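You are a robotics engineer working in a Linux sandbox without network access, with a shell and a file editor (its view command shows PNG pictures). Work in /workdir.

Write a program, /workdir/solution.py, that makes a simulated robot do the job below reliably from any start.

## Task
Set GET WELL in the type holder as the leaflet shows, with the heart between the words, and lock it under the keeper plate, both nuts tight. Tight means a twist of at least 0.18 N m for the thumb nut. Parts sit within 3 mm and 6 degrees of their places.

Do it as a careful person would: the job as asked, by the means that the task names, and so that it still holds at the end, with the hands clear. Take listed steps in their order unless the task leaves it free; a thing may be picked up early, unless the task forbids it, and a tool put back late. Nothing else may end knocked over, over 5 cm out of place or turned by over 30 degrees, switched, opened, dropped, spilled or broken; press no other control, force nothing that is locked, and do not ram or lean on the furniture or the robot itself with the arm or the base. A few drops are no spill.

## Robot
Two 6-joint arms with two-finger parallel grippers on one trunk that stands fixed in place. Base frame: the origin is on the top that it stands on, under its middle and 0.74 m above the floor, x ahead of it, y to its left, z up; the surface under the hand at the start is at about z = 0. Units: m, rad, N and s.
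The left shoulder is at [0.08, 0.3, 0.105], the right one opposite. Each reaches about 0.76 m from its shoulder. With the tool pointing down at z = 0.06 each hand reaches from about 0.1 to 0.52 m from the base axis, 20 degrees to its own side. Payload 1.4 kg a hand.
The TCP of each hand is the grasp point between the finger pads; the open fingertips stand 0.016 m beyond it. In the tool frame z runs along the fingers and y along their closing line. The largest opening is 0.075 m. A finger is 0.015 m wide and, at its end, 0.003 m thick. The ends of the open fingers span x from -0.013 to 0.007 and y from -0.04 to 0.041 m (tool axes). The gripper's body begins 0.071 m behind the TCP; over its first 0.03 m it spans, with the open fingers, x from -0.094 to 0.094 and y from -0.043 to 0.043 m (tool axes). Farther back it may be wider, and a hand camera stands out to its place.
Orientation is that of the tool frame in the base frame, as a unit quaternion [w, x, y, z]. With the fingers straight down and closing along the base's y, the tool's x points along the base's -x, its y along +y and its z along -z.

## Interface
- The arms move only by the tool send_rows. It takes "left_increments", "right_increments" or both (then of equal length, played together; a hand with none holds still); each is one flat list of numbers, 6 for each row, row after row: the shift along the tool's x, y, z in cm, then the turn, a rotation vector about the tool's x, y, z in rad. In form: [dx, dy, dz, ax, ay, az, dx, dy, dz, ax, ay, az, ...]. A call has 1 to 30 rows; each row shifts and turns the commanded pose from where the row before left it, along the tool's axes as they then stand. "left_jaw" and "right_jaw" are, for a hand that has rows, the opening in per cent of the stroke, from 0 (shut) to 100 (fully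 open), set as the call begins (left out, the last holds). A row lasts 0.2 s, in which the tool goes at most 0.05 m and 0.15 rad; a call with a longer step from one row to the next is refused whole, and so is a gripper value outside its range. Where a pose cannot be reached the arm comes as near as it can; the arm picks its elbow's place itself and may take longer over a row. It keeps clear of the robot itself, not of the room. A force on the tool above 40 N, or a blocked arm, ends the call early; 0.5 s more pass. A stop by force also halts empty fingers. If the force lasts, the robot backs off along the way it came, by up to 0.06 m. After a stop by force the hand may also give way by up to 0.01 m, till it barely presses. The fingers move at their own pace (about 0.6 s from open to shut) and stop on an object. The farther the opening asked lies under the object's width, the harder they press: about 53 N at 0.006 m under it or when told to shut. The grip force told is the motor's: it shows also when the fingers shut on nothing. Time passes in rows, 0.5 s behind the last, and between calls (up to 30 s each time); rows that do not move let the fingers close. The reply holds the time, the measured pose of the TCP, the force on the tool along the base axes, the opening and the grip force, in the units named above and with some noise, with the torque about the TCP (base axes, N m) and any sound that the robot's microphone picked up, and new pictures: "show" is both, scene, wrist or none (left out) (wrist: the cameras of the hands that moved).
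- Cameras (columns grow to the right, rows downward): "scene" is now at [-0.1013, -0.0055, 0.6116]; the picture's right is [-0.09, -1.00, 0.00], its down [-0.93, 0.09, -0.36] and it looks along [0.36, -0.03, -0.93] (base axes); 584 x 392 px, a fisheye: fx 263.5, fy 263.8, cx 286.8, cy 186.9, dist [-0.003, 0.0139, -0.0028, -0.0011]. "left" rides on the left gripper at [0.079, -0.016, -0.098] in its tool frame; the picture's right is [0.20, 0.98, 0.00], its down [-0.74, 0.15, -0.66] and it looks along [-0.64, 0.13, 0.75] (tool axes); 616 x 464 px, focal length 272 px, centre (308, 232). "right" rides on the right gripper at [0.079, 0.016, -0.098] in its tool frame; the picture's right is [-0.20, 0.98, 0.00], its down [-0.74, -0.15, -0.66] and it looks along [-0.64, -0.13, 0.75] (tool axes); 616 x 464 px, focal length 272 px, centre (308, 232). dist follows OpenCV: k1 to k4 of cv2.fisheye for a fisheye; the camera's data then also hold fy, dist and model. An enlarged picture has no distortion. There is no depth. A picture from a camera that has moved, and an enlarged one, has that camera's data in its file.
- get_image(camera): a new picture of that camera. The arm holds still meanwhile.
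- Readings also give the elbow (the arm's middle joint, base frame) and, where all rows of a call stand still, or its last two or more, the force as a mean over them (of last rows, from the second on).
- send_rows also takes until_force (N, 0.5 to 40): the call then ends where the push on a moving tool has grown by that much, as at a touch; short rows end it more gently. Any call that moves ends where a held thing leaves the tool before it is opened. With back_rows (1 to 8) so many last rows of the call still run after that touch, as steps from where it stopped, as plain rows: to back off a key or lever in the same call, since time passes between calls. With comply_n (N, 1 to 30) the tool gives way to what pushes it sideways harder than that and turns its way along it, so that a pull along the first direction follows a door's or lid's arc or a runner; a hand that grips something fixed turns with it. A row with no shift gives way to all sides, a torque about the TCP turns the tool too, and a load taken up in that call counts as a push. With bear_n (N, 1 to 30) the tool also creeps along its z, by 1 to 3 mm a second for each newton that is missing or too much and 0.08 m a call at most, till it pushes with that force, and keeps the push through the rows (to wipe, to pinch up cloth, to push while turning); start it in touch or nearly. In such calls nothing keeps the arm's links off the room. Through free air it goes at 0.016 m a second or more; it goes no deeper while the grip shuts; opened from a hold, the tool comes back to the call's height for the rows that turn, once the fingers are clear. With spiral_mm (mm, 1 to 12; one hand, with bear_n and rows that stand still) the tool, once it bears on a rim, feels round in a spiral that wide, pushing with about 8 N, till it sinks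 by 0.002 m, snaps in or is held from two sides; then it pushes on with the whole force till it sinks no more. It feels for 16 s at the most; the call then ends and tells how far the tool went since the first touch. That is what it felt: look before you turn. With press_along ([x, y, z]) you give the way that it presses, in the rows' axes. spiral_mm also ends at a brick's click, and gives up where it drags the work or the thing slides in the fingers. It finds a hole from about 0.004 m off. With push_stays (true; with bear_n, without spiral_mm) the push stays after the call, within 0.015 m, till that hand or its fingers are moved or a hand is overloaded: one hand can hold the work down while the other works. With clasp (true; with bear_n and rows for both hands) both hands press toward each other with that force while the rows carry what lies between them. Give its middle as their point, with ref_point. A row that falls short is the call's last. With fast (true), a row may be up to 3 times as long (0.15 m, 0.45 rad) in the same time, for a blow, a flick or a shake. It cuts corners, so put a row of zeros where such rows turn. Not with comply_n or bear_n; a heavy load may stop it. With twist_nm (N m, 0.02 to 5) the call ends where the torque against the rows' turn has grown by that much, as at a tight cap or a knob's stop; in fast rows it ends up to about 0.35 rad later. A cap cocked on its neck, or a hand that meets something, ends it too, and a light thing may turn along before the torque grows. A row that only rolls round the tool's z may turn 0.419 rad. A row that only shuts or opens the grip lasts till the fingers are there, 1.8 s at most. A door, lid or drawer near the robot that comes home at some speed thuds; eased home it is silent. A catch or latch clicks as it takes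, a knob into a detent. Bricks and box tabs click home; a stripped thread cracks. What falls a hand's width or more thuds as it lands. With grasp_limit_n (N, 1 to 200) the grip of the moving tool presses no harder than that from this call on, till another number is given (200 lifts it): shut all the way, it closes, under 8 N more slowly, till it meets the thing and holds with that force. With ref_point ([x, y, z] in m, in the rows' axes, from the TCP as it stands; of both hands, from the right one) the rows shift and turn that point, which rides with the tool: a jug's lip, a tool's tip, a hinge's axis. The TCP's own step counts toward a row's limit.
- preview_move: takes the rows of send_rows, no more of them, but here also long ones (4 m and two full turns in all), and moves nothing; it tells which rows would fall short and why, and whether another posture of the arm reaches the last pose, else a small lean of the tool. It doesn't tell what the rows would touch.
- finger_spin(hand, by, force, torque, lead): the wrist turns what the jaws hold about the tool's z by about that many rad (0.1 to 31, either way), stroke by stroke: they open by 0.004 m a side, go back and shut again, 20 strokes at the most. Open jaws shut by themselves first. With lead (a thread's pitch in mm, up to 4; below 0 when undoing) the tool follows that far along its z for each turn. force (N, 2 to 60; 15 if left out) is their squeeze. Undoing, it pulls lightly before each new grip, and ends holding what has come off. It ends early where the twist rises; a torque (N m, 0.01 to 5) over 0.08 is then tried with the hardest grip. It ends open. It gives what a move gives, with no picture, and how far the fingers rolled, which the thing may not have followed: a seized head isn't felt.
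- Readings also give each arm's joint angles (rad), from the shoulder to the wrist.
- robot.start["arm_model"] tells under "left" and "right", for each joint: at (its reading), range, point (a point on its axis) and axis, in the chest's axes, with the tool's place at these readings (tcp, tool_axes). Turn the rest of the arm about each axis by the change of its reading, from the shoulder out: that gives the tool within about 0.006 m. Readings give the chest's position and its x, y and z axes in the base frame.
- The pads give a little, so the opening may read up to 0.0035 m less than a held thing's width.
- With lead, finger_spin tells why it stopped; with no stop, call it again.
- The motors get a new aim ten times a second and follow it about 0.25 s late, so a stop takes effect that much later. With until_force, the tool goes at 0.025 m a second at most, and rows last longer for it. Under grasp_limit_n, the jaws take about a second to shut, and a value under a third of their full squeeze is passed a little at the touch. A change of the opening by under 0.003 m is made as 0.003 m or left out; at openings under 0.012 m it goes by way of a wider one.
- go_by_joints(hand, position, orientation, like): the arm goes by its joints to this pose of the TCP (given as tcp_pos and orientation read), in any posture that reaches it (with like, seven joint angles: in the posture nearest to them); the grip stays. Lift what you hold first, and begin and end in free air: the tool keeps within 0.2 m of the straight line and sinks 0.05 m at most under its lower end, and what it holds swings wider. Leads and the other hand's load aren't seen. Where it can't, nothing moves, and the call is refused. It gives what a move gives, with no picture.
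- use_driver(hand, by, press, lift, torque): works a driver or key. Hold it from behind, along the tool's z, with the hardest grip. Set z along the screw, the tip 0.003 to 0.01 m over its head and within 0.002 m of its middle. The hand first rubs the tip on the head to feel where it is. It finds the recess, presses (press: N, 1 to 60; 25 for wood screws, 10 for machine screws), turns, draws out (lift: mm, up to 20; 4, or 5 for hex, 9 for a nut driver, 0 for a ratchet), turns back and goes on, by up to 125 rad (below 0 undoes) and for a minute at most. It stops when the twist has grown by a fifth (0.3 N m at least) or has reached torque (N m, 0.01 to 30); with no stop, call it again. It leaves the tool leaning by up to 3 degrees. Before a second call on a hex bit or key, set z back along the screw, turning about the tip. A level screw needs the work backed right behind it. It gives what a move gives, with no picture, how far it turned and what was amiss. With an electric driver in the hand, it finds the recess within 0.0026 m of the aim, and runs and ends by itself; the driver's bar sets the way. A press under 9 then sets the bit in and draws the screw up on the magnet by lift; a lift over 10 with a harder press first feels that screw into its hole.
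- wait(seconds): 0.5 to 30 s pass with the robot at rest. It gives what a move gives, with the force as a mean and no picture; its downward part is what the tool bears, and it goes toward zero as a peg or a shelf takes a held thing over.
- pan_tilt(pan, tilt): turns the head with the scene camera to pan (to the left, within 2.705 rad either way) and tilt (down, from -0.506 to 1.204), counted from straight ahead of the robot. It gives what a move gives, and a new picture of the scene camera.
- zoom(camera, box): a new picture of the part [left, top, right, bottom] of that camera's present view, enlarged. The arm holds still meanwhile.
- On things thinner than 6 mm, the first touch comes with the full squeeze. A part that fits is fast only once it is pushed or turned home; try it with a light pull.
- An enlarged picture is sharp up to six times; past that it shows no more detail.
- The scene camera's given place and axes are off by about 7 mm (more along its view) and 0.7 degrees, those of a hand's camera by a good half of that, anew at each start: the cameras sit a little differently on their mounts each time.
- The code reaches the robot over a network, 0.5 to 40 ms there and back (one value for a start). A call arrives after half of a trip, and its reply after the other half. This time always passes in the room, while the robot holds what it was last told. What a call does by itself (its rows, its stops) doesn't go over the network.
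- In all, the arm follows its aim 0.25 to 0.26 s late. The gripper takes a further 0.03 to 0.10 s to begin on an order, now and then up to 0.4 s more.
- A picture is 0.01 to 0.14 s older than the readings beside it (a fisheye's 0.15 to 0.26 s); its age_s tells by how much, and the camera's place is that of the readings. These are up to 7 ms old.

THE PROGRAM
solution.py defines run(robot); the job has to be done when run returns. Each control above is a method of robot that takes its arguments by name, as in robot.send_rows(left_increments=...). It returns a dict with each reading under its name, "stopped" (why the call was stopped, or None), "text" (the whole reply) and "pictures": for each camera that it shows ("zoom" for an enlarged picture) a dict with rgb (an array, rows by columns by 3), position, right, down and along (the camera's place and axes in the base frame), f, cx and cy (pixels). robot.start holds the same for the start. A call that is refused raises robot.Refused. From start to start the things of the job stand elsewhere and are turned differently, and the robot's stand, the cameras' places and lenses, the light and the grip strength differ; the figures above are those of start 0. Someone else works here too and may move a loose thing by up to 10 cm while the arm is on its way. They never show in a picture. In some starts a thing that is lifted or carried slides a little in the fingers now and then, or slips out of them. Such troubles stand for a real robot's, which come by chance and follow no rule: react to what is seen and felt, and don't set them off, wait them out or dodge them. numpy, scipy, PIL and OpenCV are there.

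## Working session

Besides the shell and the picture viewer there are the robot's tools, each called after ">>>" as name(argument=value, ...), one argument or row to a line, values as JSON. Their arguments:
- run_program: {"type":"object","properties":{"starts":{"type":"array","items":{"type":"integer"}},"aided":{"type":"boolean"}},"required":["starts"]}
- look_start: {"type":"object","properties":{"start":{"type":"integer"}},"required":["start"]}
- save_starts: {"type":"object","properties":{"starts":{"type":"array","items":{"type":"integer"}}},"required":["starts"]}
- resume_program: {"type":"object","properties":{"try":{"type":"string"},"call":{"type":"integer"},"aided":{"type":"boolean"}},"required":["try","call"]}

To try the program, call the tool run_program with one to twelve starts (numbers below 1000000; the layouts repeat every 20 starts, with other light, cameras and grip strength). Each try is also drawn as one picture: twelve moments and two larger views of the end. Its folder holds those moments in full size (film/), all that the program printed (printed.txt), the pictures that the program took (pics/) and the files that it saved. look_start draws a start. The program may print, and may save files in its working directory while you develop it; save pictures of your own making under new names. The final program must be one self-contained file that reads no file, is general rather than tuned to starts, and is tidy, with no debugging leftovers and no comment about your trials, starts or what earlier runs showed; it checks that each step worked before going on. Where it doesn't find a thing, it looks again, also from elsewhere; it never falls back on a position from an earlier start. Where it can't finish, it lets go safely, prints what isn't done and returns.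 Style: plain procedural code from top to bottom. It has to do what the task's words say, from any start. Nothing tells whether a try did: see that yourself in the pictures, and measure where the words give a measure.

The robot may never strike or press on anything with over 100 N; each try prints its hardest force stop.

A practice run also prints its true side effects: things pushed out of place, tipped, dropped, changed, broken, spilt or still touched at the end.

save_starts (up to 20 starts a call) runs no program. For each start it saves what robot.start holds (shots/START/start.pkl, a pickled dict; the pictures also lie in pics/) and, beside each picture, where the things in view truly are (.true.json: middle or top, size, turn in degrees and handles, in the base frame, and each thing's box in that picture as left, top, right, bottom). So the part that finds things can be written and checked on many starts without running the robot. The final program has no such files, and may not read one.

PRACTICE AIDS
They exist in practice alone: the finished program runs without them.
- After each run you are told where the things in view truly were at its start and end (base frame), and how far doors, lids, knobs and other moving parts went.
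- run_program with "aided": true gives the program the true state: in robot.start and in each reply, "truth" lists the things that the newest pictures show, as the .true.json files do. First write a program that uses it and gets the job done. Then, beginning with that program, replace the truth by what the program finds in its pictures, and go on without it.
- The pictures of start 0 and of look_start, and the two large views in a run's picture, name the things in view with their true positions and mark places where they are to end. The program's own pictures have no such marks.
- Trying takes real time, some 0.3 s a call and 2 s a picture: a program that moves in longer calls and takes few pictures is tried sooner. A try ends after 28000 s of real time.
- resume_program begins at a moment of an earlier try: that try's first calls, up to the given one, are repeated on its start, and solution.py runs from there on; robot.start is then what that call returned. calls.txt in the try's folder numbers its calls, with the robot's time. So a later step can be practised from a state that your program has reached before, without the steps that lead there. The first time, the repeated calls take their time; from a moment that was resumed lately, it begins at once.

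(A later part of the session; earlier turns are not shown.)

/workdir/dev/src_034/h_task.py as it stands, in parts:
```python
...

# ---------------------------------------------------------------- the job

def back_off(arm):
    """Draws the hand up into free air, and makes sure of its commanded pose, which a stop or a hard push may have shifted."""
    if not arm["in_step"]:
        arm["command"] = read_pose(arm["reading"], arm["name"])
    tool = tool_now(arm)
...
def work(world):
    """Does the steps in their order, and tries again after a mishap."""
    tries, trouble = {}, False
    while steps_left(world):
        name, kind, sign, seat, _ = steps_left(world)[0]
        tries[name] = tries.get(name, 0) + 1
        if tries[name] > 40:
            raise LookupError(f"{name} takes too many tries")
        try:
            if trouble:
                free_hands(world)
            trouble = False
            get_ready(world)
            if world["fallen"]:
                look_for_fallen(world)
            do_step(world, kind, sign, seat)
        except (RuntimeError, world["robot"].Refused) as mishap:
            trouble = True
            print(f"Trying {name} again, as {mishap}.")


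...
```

```bash
cd /workdir && cat src/f_survey.py src/g_plan.py
```

```text
# ---------------------------------------------------------------- keeping track of the things
#
# A thing has a kind, a pose and perhaps a sign. "seat" is its pose in the holder once it has been set there,
# "seen_by" the arm whose camera last saw it from near, and "taken" marks one that a hand has already held.

BEHIND_ARM = [(160, -420, 20), (200, -300, 20), (150, -170, 20)]
OVER_TABLE = [(250, -550, 20), (370, -400, 20), (380, -150, 20), (190, 0, 20), (380, 100, 20), (200, 200, 20), (260, 400, 20)]


def make_thing(kind, pose):
    return {"kind": kind, "pose": pose, "sign": None, "match": 0.0, "merit": 0.0,
            "seat": None, "seen_by": None, "taken": False, "looks": 0, "rounds": 0}


def loose(world, kind):
    return [thing for thing in world["things"] if thing["kind"] == kind and thing["seat"] is None]


def seated(world):
    return [thing for thing in world["things"] if thing["seat"] is not None]


def besides(things, thing):
    return [other for other in things if other is not thing]


def forget(world, thing):
    world["things"] = besides(world["things"], thing)


def landmarks(world, but=None):
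    """The things that hide others and are no loose blocks or nuts."""
    return besides([thing for thing in world["things"] if thing["seat"] is not None or thing["kind"] in ("holder", "plate")], but)


def holder_solids(world, but=None):
    """The holder's body and all that sits in it."""
    return solids_of([world["holder"]])[:1] + solids_of(besides(seated(world), but))


def move_holder(world, pose):
    """Notes the holder's pose, and that of all that sits in it or lies on it."""
    back = inverse(world["holder"]["pose"])
    for thing in [thing for thing in world["things"] if is_on_holder(world, thing)]:
        thing["pose"] = pose @ (back @ thing["pose"] if thing["seat"] is None else thing["seat"])


def is_on_holder(world, thing):
    return (np.abs(apply(inverse(world["holder"]["pose"]), middle_of(thing))[:2]) < [128, 40]).all()


def is_clear(sighting):
    return sighting["score"] > 0.55 and sighting["merit"] > 1.5


def note(world, sighting, arm=None):
    """Notes a sighting of a block or a nut, from afar or by an arm from near; it renews what is known of the same thing."""
    kind, middle, seen_by = sighting["kind"], middle_of(sighting), arm["name"] if arm and is_clear(sighting) else None
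    unsure = sighting["merit"] < 1.6 and not seen_by and (arm is None or kind == "nut")
    if middle[0] > 590 or (unsure and is_on_holder(world, sighting)):
        return
    for thing in sorted(world["things"], key=lambda thing: length(middle_of(thing) - middle)):
        distinct = thing["seat"] is not None or (seen_by and thing["seen_by"] == seen_by) or thing["sign"] != sighting["sign"]
        if thing["kind"] == kind and length(middle_of(thing) - middle) < (14 if distinct else 24):
            if thing["seat"] is None and (seen_by or (not thing["seen_by"] and sighting["merit"] > thing["merit"])):
                thing.update(sighting, seen_by=seen_by)
            return
    world["things"].append({**make_thing(kind, sighting["pose"]), **sighting, "seen_by": seen_by})


def make_way(world, arm=None):
    """Parks every arm but the one that is to work."""
    for other in world["arms"].values():
        if other is not arm and not other["parked"]:
            park(other)


def nearest_arm(world, point):
    return min(world["arms"].values(), key=lambda arm: length(point - arm["base"]) + 150 * (arm["name"] == "left"))


def lookouts(world, arm, point):
    """Takes the hand to where its camera looks steeply down on a point, from one side after the other."""
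    swing = np.arctan2(*(point - arm["base"])[1::-1])
    make_way(world, arm)
    for roll in (0, 1.5, -1.5):
        axes = [turn(Z * swing) @ turn(Y * lean) @ turn(Z * roll) @ DOWNWARD for lean in sorted(np.arange(-7, 7) / 10, key=abs)]
        tools = [shift(point) @ way @ shift(-Z * distance) for distance in (105, 75) for way in axes]
        tools = [tool for tool in tools if joint_room(arm, tool) > 0.05 and polar(arm, tool)[1] > 140]
        tool = next((tool for tool in tools if clear_of_itself(arm, [tool])), None)
        if tool is not None:
            travel(arm, tool, gap=STROKE)
            yield look(arm)


def filled_holder(world, view):
    """The shape of the holder with the blocks and the plate that sit in it, as a camera sees them past one another."""
    parts, back = [world["holder"]] + seated(world), inverse(world["holder"]["pose"])
    return make_shape([placed(back @ part["pose"], visible_edges(view, SHAPES[part["kind"]], part["pose"], solids_of(besides(parts, part))))
                       for part in parts if part["kind"] != "nut"])


def fit_holder(world, arm, view, reach):
    """Finds the holder in a picture, most likely within a reach of where it was; says whether it is there."""
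    holder, shape = world["holder"], filled_holder(world, view)
    others = hand_solids(arm) + solids_of([thing for thing in world["things"] if thing["taken"] and thing["seat"] is None])
    spread, reach = [3, 3, 1, 0.005, 0.005, 0.02], reach if holder["seen_by"] == arm["name"] else 40
    (pose, score), rival = fit_edges(view, shape, holder["pose"], spread, min(reach, 2.5), others), 0
    if reach > 5 or score < 0.65:
        reach = max(4 * reach, 5) if reach < 5 else reach
        angles = np.arange(-5, 6) if reach > 20 else np.arange(-2, 3)
        found = search_edges(view, shape, holder["pose"], [20, 20, 1.5, 0.006, 0.006, 0.05],
                             lattice(min(reach / 5, 2.5), reach, reach, 0), angles * DEGREE, others, 6)
        pose, score = found if found[1] > score else (pose, score)
        pockets_off = [pose @ shift(X * count * POCKET_PITCH) for count in (-2, -1, 1, 2)]
        rival = max(fit_edges(view, shape, other, spread, 1.5, others)[1] for other in pockets_off)
    seen = score > max(0.5, rival - 0.05)
    if seen:
        holder["seen_by"] = arm["name"]
        move_holder(world, pose)
    return seen


def find_holder(world):
    """Finds the holder exactly, from where a hand camera sees the whole of it."""
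    middle = middle_of(world["holder"])
    arm = nearest_arm(world, middle)
    make_way(world, arm)
    swing = np.arctan2(*(middle - arm["base"])[1::-1])
    travel(arm, from_polar(arm, [swing, min(length(middle - arm["base"]) + 55, 380), 150, -0.15, 0, -swing]))
    views = itertools.chain([look(arm)], lookouts(world, arm, middle))
    if not any(fit_holder(world, arm, view, 30) for view in views):
        raise RuntimeError("the type holder is not where the scene camera shows it")


def scene_views(world):
    """Enlarged pictures from the scene camera that together take in the whole table."""
    make_way(world)
    whole = world["robot"].pan_tilt(pan=0.0, tilt=1.1)["pictures"]["scene"]
    views = []
    for x, y in itertools.product((110, 390), (-560, -330, -100, 110, 300)):
        ray = apply(inverse(camera_pose(whole)), [x, y, 10])
        pixel = np.array([whole["cx"], whole["cy"]]) + whole["f"] * np.arctan2(length(ray[:2]), ray[2]) * unit(ray[:2])
        reply = world["robot"].zoom(camera="scene", box=np.round(np.r_[pixel - 56, pixel + 56]).astype(int).tolist())
        views.append(make_view(reply["pictures"]["zoom"]))
    return views


def survey(world):
    """Notes all that the scene camera shows, and the free spots of the mat. The holder tells how far that camera is off."""
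    views, holder = scene_views(world), world["holder"]
    shown = find_holder_and_plate(views)
    if not holder["seen_by"]:
        if "holder" not in shown:
            raise RuntimeError("the type holder is not to be seen")
        move_holder(world, shown["holder"])
        find_holder(world)
        world["scene_shift"] = shift((holder["pose"] - shown["holder"])[:3, 3] * [1, 1, 0])
    if "plate" in shown and not any(thing["kind"] == "plate" for thing in world["things"]):
        world["things"].append(make_thing("plate", world["scene_shift"] @ shown["plate"]))
    views = [{**view, "pose": world["scene_shift"] @ view["pose"]} for view in views]
    for view in views:
        for sighting in things_in(view, known=seated(world)):
            note(world, sighting)
    top = top_view(views, MAT_TOP)
    room = cv2.distanceTransform(np.pad(mat_mask(top), 1).astype(np.uint8), cv2.DIST_L2, 5)[1:-1, 1:-1] * MAP_STEP
    world["spots"] = list(on_level(top, np.argwhere(room[::8, ::8] > 42)[:, ::-1] * 8.0, MAT_TOP))


def glance_at_holder(world, arm, view):
    """Renews the holder's pose from a picture, if that shows it from near."""
    middle = middle_of(world["holder"])
    if in_picture(view, project(view, middle)) and length(middle - view["pose"][:3, 3]) < 280:
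        fit_holder(world, arm, view, 3)


def look_about(world, arm, view, point=None, reach=np.inf):
    """Looks closely at the patches in the hand camera's view that it hasn't yet accounted for: at all, or those about a point."""
    hand, eye, spots = hand_solids(arm), view["pose"][:3, 3], []
    glance_at_holder(world, arm, view)
    for kind in ("block", "nut"):
        known = [thing for thing in world["things"] if thing["seat"] is not None or thing["seen_by"] == arm["name"]]
        covering = solids_of([thing for thing in known if thing["kind"] in (kind, "block")])
        for pixels in patches(view, kind, hand + covering):
            spot = on_level(view, pixels.mean(0), 17)
            new = all(length(spot - other) > 15 for other in spots)
            if new and length(spot - eye) < 380 and (point is None or length(spot - point) < reach):
                spots.append(spot)
                for sighting in things_in(look_closely(arm, spot, 45), hand, landmarks(world), spot):
                    note(world, sighting, arm)


def look_round(world, point, sides):
    """Looks about a point with a hand camera, from so many sides."""
    arm = nearest_arm(world, point)
    for view in itertools.islice(lookouts(world, arm, point), sides):
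        look_about(world, arm, view)


# ---------------------------------------------------------------- choosing grips and places

MOST_LEAN, HOVER, SWEEP = 38 * DEGREE, 45.0, 1.75
PLAY, CRAMPED_PLAY = 7.0, 3.5
ALIKE = {"block": [np.eye(4)], "plate": [np.eye(4), turn(Z * np.pi)],
         "nut": [turn(Z * angle) for angle in np.arange(0, 360, 30) * DEGREE]}
LEANS = np.arange(-180, 180) * DEGREE
LEANING = np.array([DOWNWARD @ turn(Y * lean) for lean in LEANS])
BODY_POINTS = np.array(list(itertools.product(np.linspace(-94, 94, 11), np.linspace(-60, 60, 7), (-71, -101))))


def laying(kind, held):
    """How to lay a held thing down as upright as may be: the cost, its pose when let go and the pose it tips into."""
    poses, each = LEANING @ held, np.arange(len(LEANS))
    heights = -(poses[:, 2, :3] @ (CORNERS[kind] - MIDDLES[kind]).T).min(1)
    ends = (each + np.argmin([np.roll(heights, 1), heights, np.roll(heights, -1)], 0) - 1) % len(each)
    for _ in range(8):
        ends = ends[ends]
    falls, tilts = np.abs(wrap(LEANS[ends] - LEANS)), np.arccos(np.clip(poses[ends, 2, 2], -1, 1))
    doubt = 9 if kind == "block" else 3
    tilts = np.max([np.roll(tilts, degrees) for degrees in range(-doubt, doubt + 1)], 0)
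    costs = 5 * tilts + 1.5 * falls + 8 * np.maximum(falls - 0.3, 0) + 0.5 * np.abs(LEANS)
    best = np.where(np.abs(LEANS) <= MOST_LEAN, costs, np.inf).argmin()
    return costs[best], on_floor(kind, poses[best]), on_floor(kind, poses[ends[best]])


def make_grip(kind, width, tip, spin, lean, cost=0.0, depth=0.0):
    """A way to hold a thing: the tool comes from above, spun by a rotation vector and leaning about its closing line."""
    tool = shift(tip) @ turn(spin * DEGREE) @ turn(X * np.pi) @ turn(Y * lean * DEGREE) @ shift(Z * (depth - FINGERTIP))
    return {"tool": tool, "width": width, "cost": cost, "relay": 6 + laying(kind, inverse(tool))[0]}


# With the first grips a thing can be set in its place; the others serve to lay it ready for those.
SETTING_GRIPS = {
    "block": [make_grip("block", 18, (2.5 * np.cos(spin * DEGREE), 0, 15.3), Z * spin, lean, abs(lean) / 10 + spin / 180)
              for spin, lean in ((0, 0), (0, -12), (180, 0), (180, -12), (180, 12))],
    "plate": [make_grip("plate", 40, (ahead, 0, low), Z * 0, lean, abs(lean) / 10 + abs(ahead - 38) / 10 + low + 2.5)
              for ahead in (38, 0) for low in (-2.5, 1.0) for lean in (0, -15, 15)],
    "nut": [make_grip("nut", 28, (0, 0, 8.5), Z * 0, 0)]}
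FETCHING_GRIPS = {
    "block": [make_grip("block", 18, (0, 0, 15 + abs(lean) / 12), Z * spin, lean) for spin in (0, 180) for lean in range(-36, 37, 6)]
    + [make_grip("block", 23.5, (0, 0, 15.5 + abs(lean) / 12), Z * spin, lean, 4) for spin in (42, 138, 222, 318) for lean in range(-36, 37, 6)]
    + [make_grip("block", 26, (0, 0, 8.5), Z * spin, lean, 0.3, 2) for spin in (0, 180) for lean in range(48, 313, 6)]
    + [make_grip("block", 16, (0, 0, 12), Z * spin, lean, 0.1, 3) for spin in (90, -90) for lean in range(0, 360, 6)]
    + [make_grip("block", 25, (0, 0, 12.8), X * spin, lean, 1.5, 2) for spin in (90, -90) for lean in range(0, 360, 15)],
    "plate": [make_grip("plate", 40, (ahead, 0, low), Z * 0, lean, abs(ahead) / 30 + low / 2 + 1.25)
              for ahead in range(-60, 61, 30) for low in (-2.5, 1.0, 2.5) for lean in range(-30, 31, 15)]
    + [make_grip("plate", 10.3 + askew / 20, (ahead, side * 14.8, low), -X * side * askew, lean, abs(ahead) / 30 + low / 2 + 3 + askew / 10)
       for ahead in (-50, 0, 50) for side in (-1, 1) for low in (-2.5, 1.0) for askew in (0, 14, 28) for lean in range(-30, 31, 15)],
    "nut": [make_grip("nut", 28, (0, 0, 13.5), Z * 0, lean, (4.5 - depth) / 2, depth)
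            for depth in (4.5, 0.5) for lean in range(0, 360, 9)]}


def hand_outline(gap):
    """Points on the fingers, the gripper's body and the camera, in the tool's frame."""
    levels = ((16, -6, 3), (10, -12, 3.5), (4, -17, 5), (-8, -26, 7), (-25, -37, 14), (-50, -50, 28))
    fingers = [(x, side * (gap / 2 + y), z) for z, back, thick in levels for x in np.linspace(back, 6, 5)
               for y in (0, thick) for side in (-1, 1)]
    return np.vstack([fingers, HAND_BODY, box(15, 35, -115, -75) + X * 80])


def clearance(points, things):
    """The least distance of the points from the things."""
    least = np.inf
    for thing in things:
        local = apply(inverse(thing["pose"]), points)
        for corners in SHAPES[thing["kind"]]["solids"]:
            least = min(least, length(local - np.clip(local, corners.min(0), corners.max(0))).min())
    return least


def hover_over(tool):
    return tool @ shift(-Z * HOVER)


def lean_of(tool):
    return np.pi - tilt_of(tool)


def is_doubtful(thing):
    return not thing["seen_by"] and thing["merit"] < 1.6


def obstacles(world, thing):
    return [other for other in besides(world["things"], thing) if other["kind"] in ("holder", "plate") or not is_doubtful(other)]


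def effort(arm, tool, gap, things, least_free=1.5):
    """How awkward it is to bring the hand to a pose between the things; infinite where it can't be done."""
    room = min(joint_room(arm, tool), joint_room(arm, hover_over(tool)))
    if lean_of(tool) > MOST_LEAN + 0.1 or room < 0.02:
        return np.inf
    points, body = apply(tool, hand_outline(gap)), apply(tool, BODY_POINTS)
    from_base, from_pole = length((points - arm["base"])[:, :2]).min(), length(points[:, :2]).min()
    forearm_from_pole = length(np.linspace(arm["base"], apply(tool, -TOOL_OFFSET), 16)[:, :2]).min()
    near = [thing for thing in things if length(middle_of(thing) - tool[:3, 3]) < (290 if thing["kind"] in ("holder", "plate") else 180)]
    free = min(clearance(np.vstack([points, points - 15 * tool[:3, 2]]), near), body[:, 2].min() - MAT_TOP - 4,
               clearance(body, near) - 9 if body[:, 2].min() < 75 else np.inf)
    if free < least_free or from_pole < 45 or forearm_from_pole < 28 or polar(arm, tool)[1] < 110:
        return np.inf
    failures = sum(farthest(tool, other, HAND_BODY) < 22 for other in arm["failed"])
    shortfalls = [lean_of(tool) - 0.45, 0.3 - room, 1.3 - joints_for(arm, tool)[2], 8 - free,
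                  110 - min(from_base, from_pole), 70 - forearm_from_pole]
    return 4 * lean_of(tool) ** 2 + 2.5 * failures + np.maximum(shortfalls, 0) @ [12, 8, 25, 0.4, 0.03, 0.15]


def picking_effort(world, arm, thing, pose, grip, play=PLAY):
    """The effort to take a thing at a pose with a grip and so much play on either side, with the fingertips off the floor."""
    tool = pose @ grip["tool"]
    if lean_of(tool) > MOST_LEAN + 0.1:
        return np.inf
    floor = apply(pose, CORNERS[thing["kind"]])[:, 2].min()
    tips = apply(tool, box(6, grip["width"] / 2 + play, FINGERTIP, FINGERTIP))
    if tips[:, 2].min() < min(floor, MAT_TOP) - 1:
        return np.inf
    return grip["cost"] + effort(arm, tool, grip["width"] + 2 * play, obstacles(world, thing), 1.5 if play == PLAY else 0.3)


def rolled_to(world, arm, seat, on_nut, roll):
    """A nut's seat, turned about the stud till the wrist that holds the nut so stands at a roll."""
    for _ in range(6):
        seat = seat @ turn(Z * wrap(roll - polar(arm, world["holder"]["pose"] @ seat @ on_nut)[5]))
    return seat


def stroke(world, arm, seat, on_nut, rolls):
    """The tool's poses that turn a nut on its stud through the wrist's rolls."""
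    return [world["holder"]["pose"] @ rolled_to(world, arm, seat, on_nut, roll) @ on_nut for roll in rolls]


def best_seating(world, arm, kind, seat, on_thing):
    """The least effort to seat a thing that the tool holds so, and the seat turned to suit."""
    seats = [seat @ alike for alike in ALIKE[kind]]
    if kind == "nut":
        seats = [rolled_to(world, arm, seat, on_thing, 1.3)]
        if min(joint_room(arm, tool) for tool in stroke(world, arm, seat, on_thing, np.linspace(-SWEEP, SWEEP, 7))) < 0.08:
            return np.inf, seat
    return min(((effort(arm, world["holder"]["pose"] @ way @ on_thing, 30, []), way) for way in seats), key=lambda way: way[0])


def cheapest_first(ways):
    return sorted((way for way in ways if way[0] < np.inf), key=lambda way: way[0])


def setting_grips(world, kind, seat):
    """The arms and grips with which a thing can be seated, each with its cost."""
    ways = cheapest_first((best_seating(world, arm, kind, seat, grip["tool"])[0] + 12 * (name == "left" and kind != "nut"), arm, grip)
                          for name, arm in world["arms"].items() for grip in SETTING_GRIPS[kind])
    if not ways:
        raise RuntimeError(f"no hand reaches the place for the {kind}")
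    return ways


def all_grips(world, kind, seat):
    """The arms and grips to take a thing with, each with its cost; without a seat only those to lay it down again."""
    setting = [] if seat is None else setting_grips(world, kind, seat)
    ahead = setting[0][0] if setting else 0
    return cheapest_first(setting + [(ahead + grip["relay"] + 3 * (name == "left"), arm, grip)
                                     for name, arm in world["arms"].items() for grip in FETCHING_GRIPS[kind]])


def ways_to_take(world, thing, pose, grips, play, margin):
    """The ways to take a thing at a pose, each as cost, arm, grip and the thing's pose, up to a margin above the cheapest."""
    ways, least = [], np.inf
    for (cost, arm, grip), alike in itertools.product(grips, ALIKE[thing["kind"]]):
        if cost > least + margin:
            break
        ways.append((cost + picking_effort(world, arm, thing, pose @ alike, grip, play), arm, grip, pose @ alike))
        least = min(least, ways[-1][0])
    return cheapest_first(ways)


def can_get_to(arm, tool, margin=10):
    return clear_of_itself(arm, [hover_over(tool), tool], margin)


def choose_grip(world, thing, seat):
    """The arm, the grip and its play to pick a thing up with, or None; turns a symmetrical thing's pose to suit.

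    Each arm sees a thing in a slightly different place, so with every look the one that saw it last is favoured more.
    """
    centred = cheapest_first((cost + 8 * max(thing["looks"] - 2, 0) * (arm["name"] != thing["seen_by"]), arm, grip)
                             for cost, arm, grip in all_grips(world, thing["kind"], seat))
    off_centre = [(cost, arm, {**grip, "tool": grip["tool"] @ shift(X * aside)}) for cost, arm, grip in centred for aside in (-5, 5)]
    for grips, play, margin in ((centred, PLAY, 10), (centred, CRAMPED_PLAY, 5), (off_centre, CRAMPED_PLAY, 0)):
        ways = []
        for cost, arm, grip, pose in ways_to_take(world, thing, thing["pose"], grips, play, 10):
            away = np.abs(polar(arm, pose @ grip["tool"]) - polar(arm, tool_now(arm)))[3:].sum()
            ways.append((cost + 0.3 * away + arm["parked"], arm, grip, pose))
        for _, arm, grip, pose in cheapest_first(ways)[:40]:
            make_way(world, arm)
            if can_get_to(arm, pose @ grip["tool"], margin):
                thing["pose"] = pose
                return arm, grip, play
    return None


def choose_spot(world, arm, seat):
    """A pose on a free part of the mat in which to let go of the arm's load, from where it is best taken on to its seat."""
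    load = arm["load"]
    kind, others, (_, laid, resting) = load["kind"], besides(world["things"], load), laying(load["kind"], load["held"])
    grips, here = all_grips(world, kind, seat), load["pose"][:3, 3]
    spots = sorted(world["spots"], key=lambda spot: 0.15 * length(spot - here)
                   + max(abs(length(spot - hand["base"]) - 290) for hand in (arm, grips[0][1])))
    spots, ways = [spot for spot in spots if clearance(spot[None] + Z * 12, others) > 35], []
    free = np.reshape(spots, (-1, 3))
    for some in (spots[:60:4], spots[60:300:12]):
        for spot, angle in itertools.product(some, np.arange(0, 360, 30) * DEGREE):
            ground = standing(*spot, angle)
            if kind == "plate" and any(length(free - point).min() > 14 for point in apply(ground @ laid, np.outer([-100, -50, 50, 100], X))):
                continue
            cost = effort(arm, ground @ laid @ inverse(load["held"]), load["width"] + 2 * PLAY, others)
            if cost < np.inf and clearance(apply(ground @ laid, CORNERS[kind]), others) > 15:
                onward = ways_to_take(world, load, ground @ resting, grips, PLAY, -1)
                ways.append((cost + 0.004 * length(spot - here) + (onward[0][0] - grips[0][0] if onward else 50), ground @ laid))
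        if ways and min(way[0] for way in ways) < (8 if tilt_of(resting) < 0.5 else 22):
            break
    for _, pose in cheapest_first(ways)[:12]:
        if can_get_to(arm, pose @ inverse(load["held"])):
            return pose
    survey(world)
    raise RuntimeError(f"there is no free spot to lay a {kind} down")
```

```bash
cd /workdir && python - <<'E'
p='src/h_task.py'
s=open(p).read()
assert s.count('except (RuntimeError, world["robot"].Refused) as mishap:')==2
s=s.replace('except (RuntimeError, world["robot"].Refused) as mishap:','except (*MISHAPS, world["robot"].Refused) as mishap:')
s=s.replace('''# ---------------------------------------------------------------- the job

''','''# ---------------------------------------------------------------- the job

MISHAPS = (RuntimeError, ValueError, cv2.error)


''')
open(p,'w').write(s)
E
./build.sh final && cp solution.py dev/solution_final_036.py && rm -rf dev/src_036 && cp -r src dev/src_036
python -m pyflakes solution.py 2>&1 | head
python - <<'E'
import ast,re,collections
s=open('/workdir/solution.py').read()
t=ast.parse(s)
names=[n.name for n in t.body if isinstance(n,ast.FunctionDef)]
for n in t.body:
    if isinstance(n,ast.Assign):
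        names+=[x.id for tg in n.targets for x in ast.walk(tg) if isinstance(x,ast.Name)]
used=collections.Counter(x.id for x in ast.walk(t) if isinstance(x,ast.Name) and isinstance(x.ctx,ast.Load))
print('unused:',[n for n in names if not used[n]])
print('dups:',[n for n,c in collections.Counter(names).items() if c>1])
print('files/debug:',re.findall(r'open\(|pickle|imwrite|truth|\.save|aided|sleep',s))
print([l for l in s.splitlines() if 'print(' in l])
print(max(len(l) for l in s.splitlines()))
E
```

```text
2128 solution.py
python3.13: No module named pyflakes
unused: ['run']
dups: []
files/debug: []
['            print(f"Trying {name} again, as {mishap}.")', '            print(f"Trying to clear the hands again, as {mishap}.")', '        print("GET WELL is set, with the heart between the words, and both nuts are tight.")', '        print(f"Not done: {\', \'.join(undone)}; {trouble}.")']
144
```

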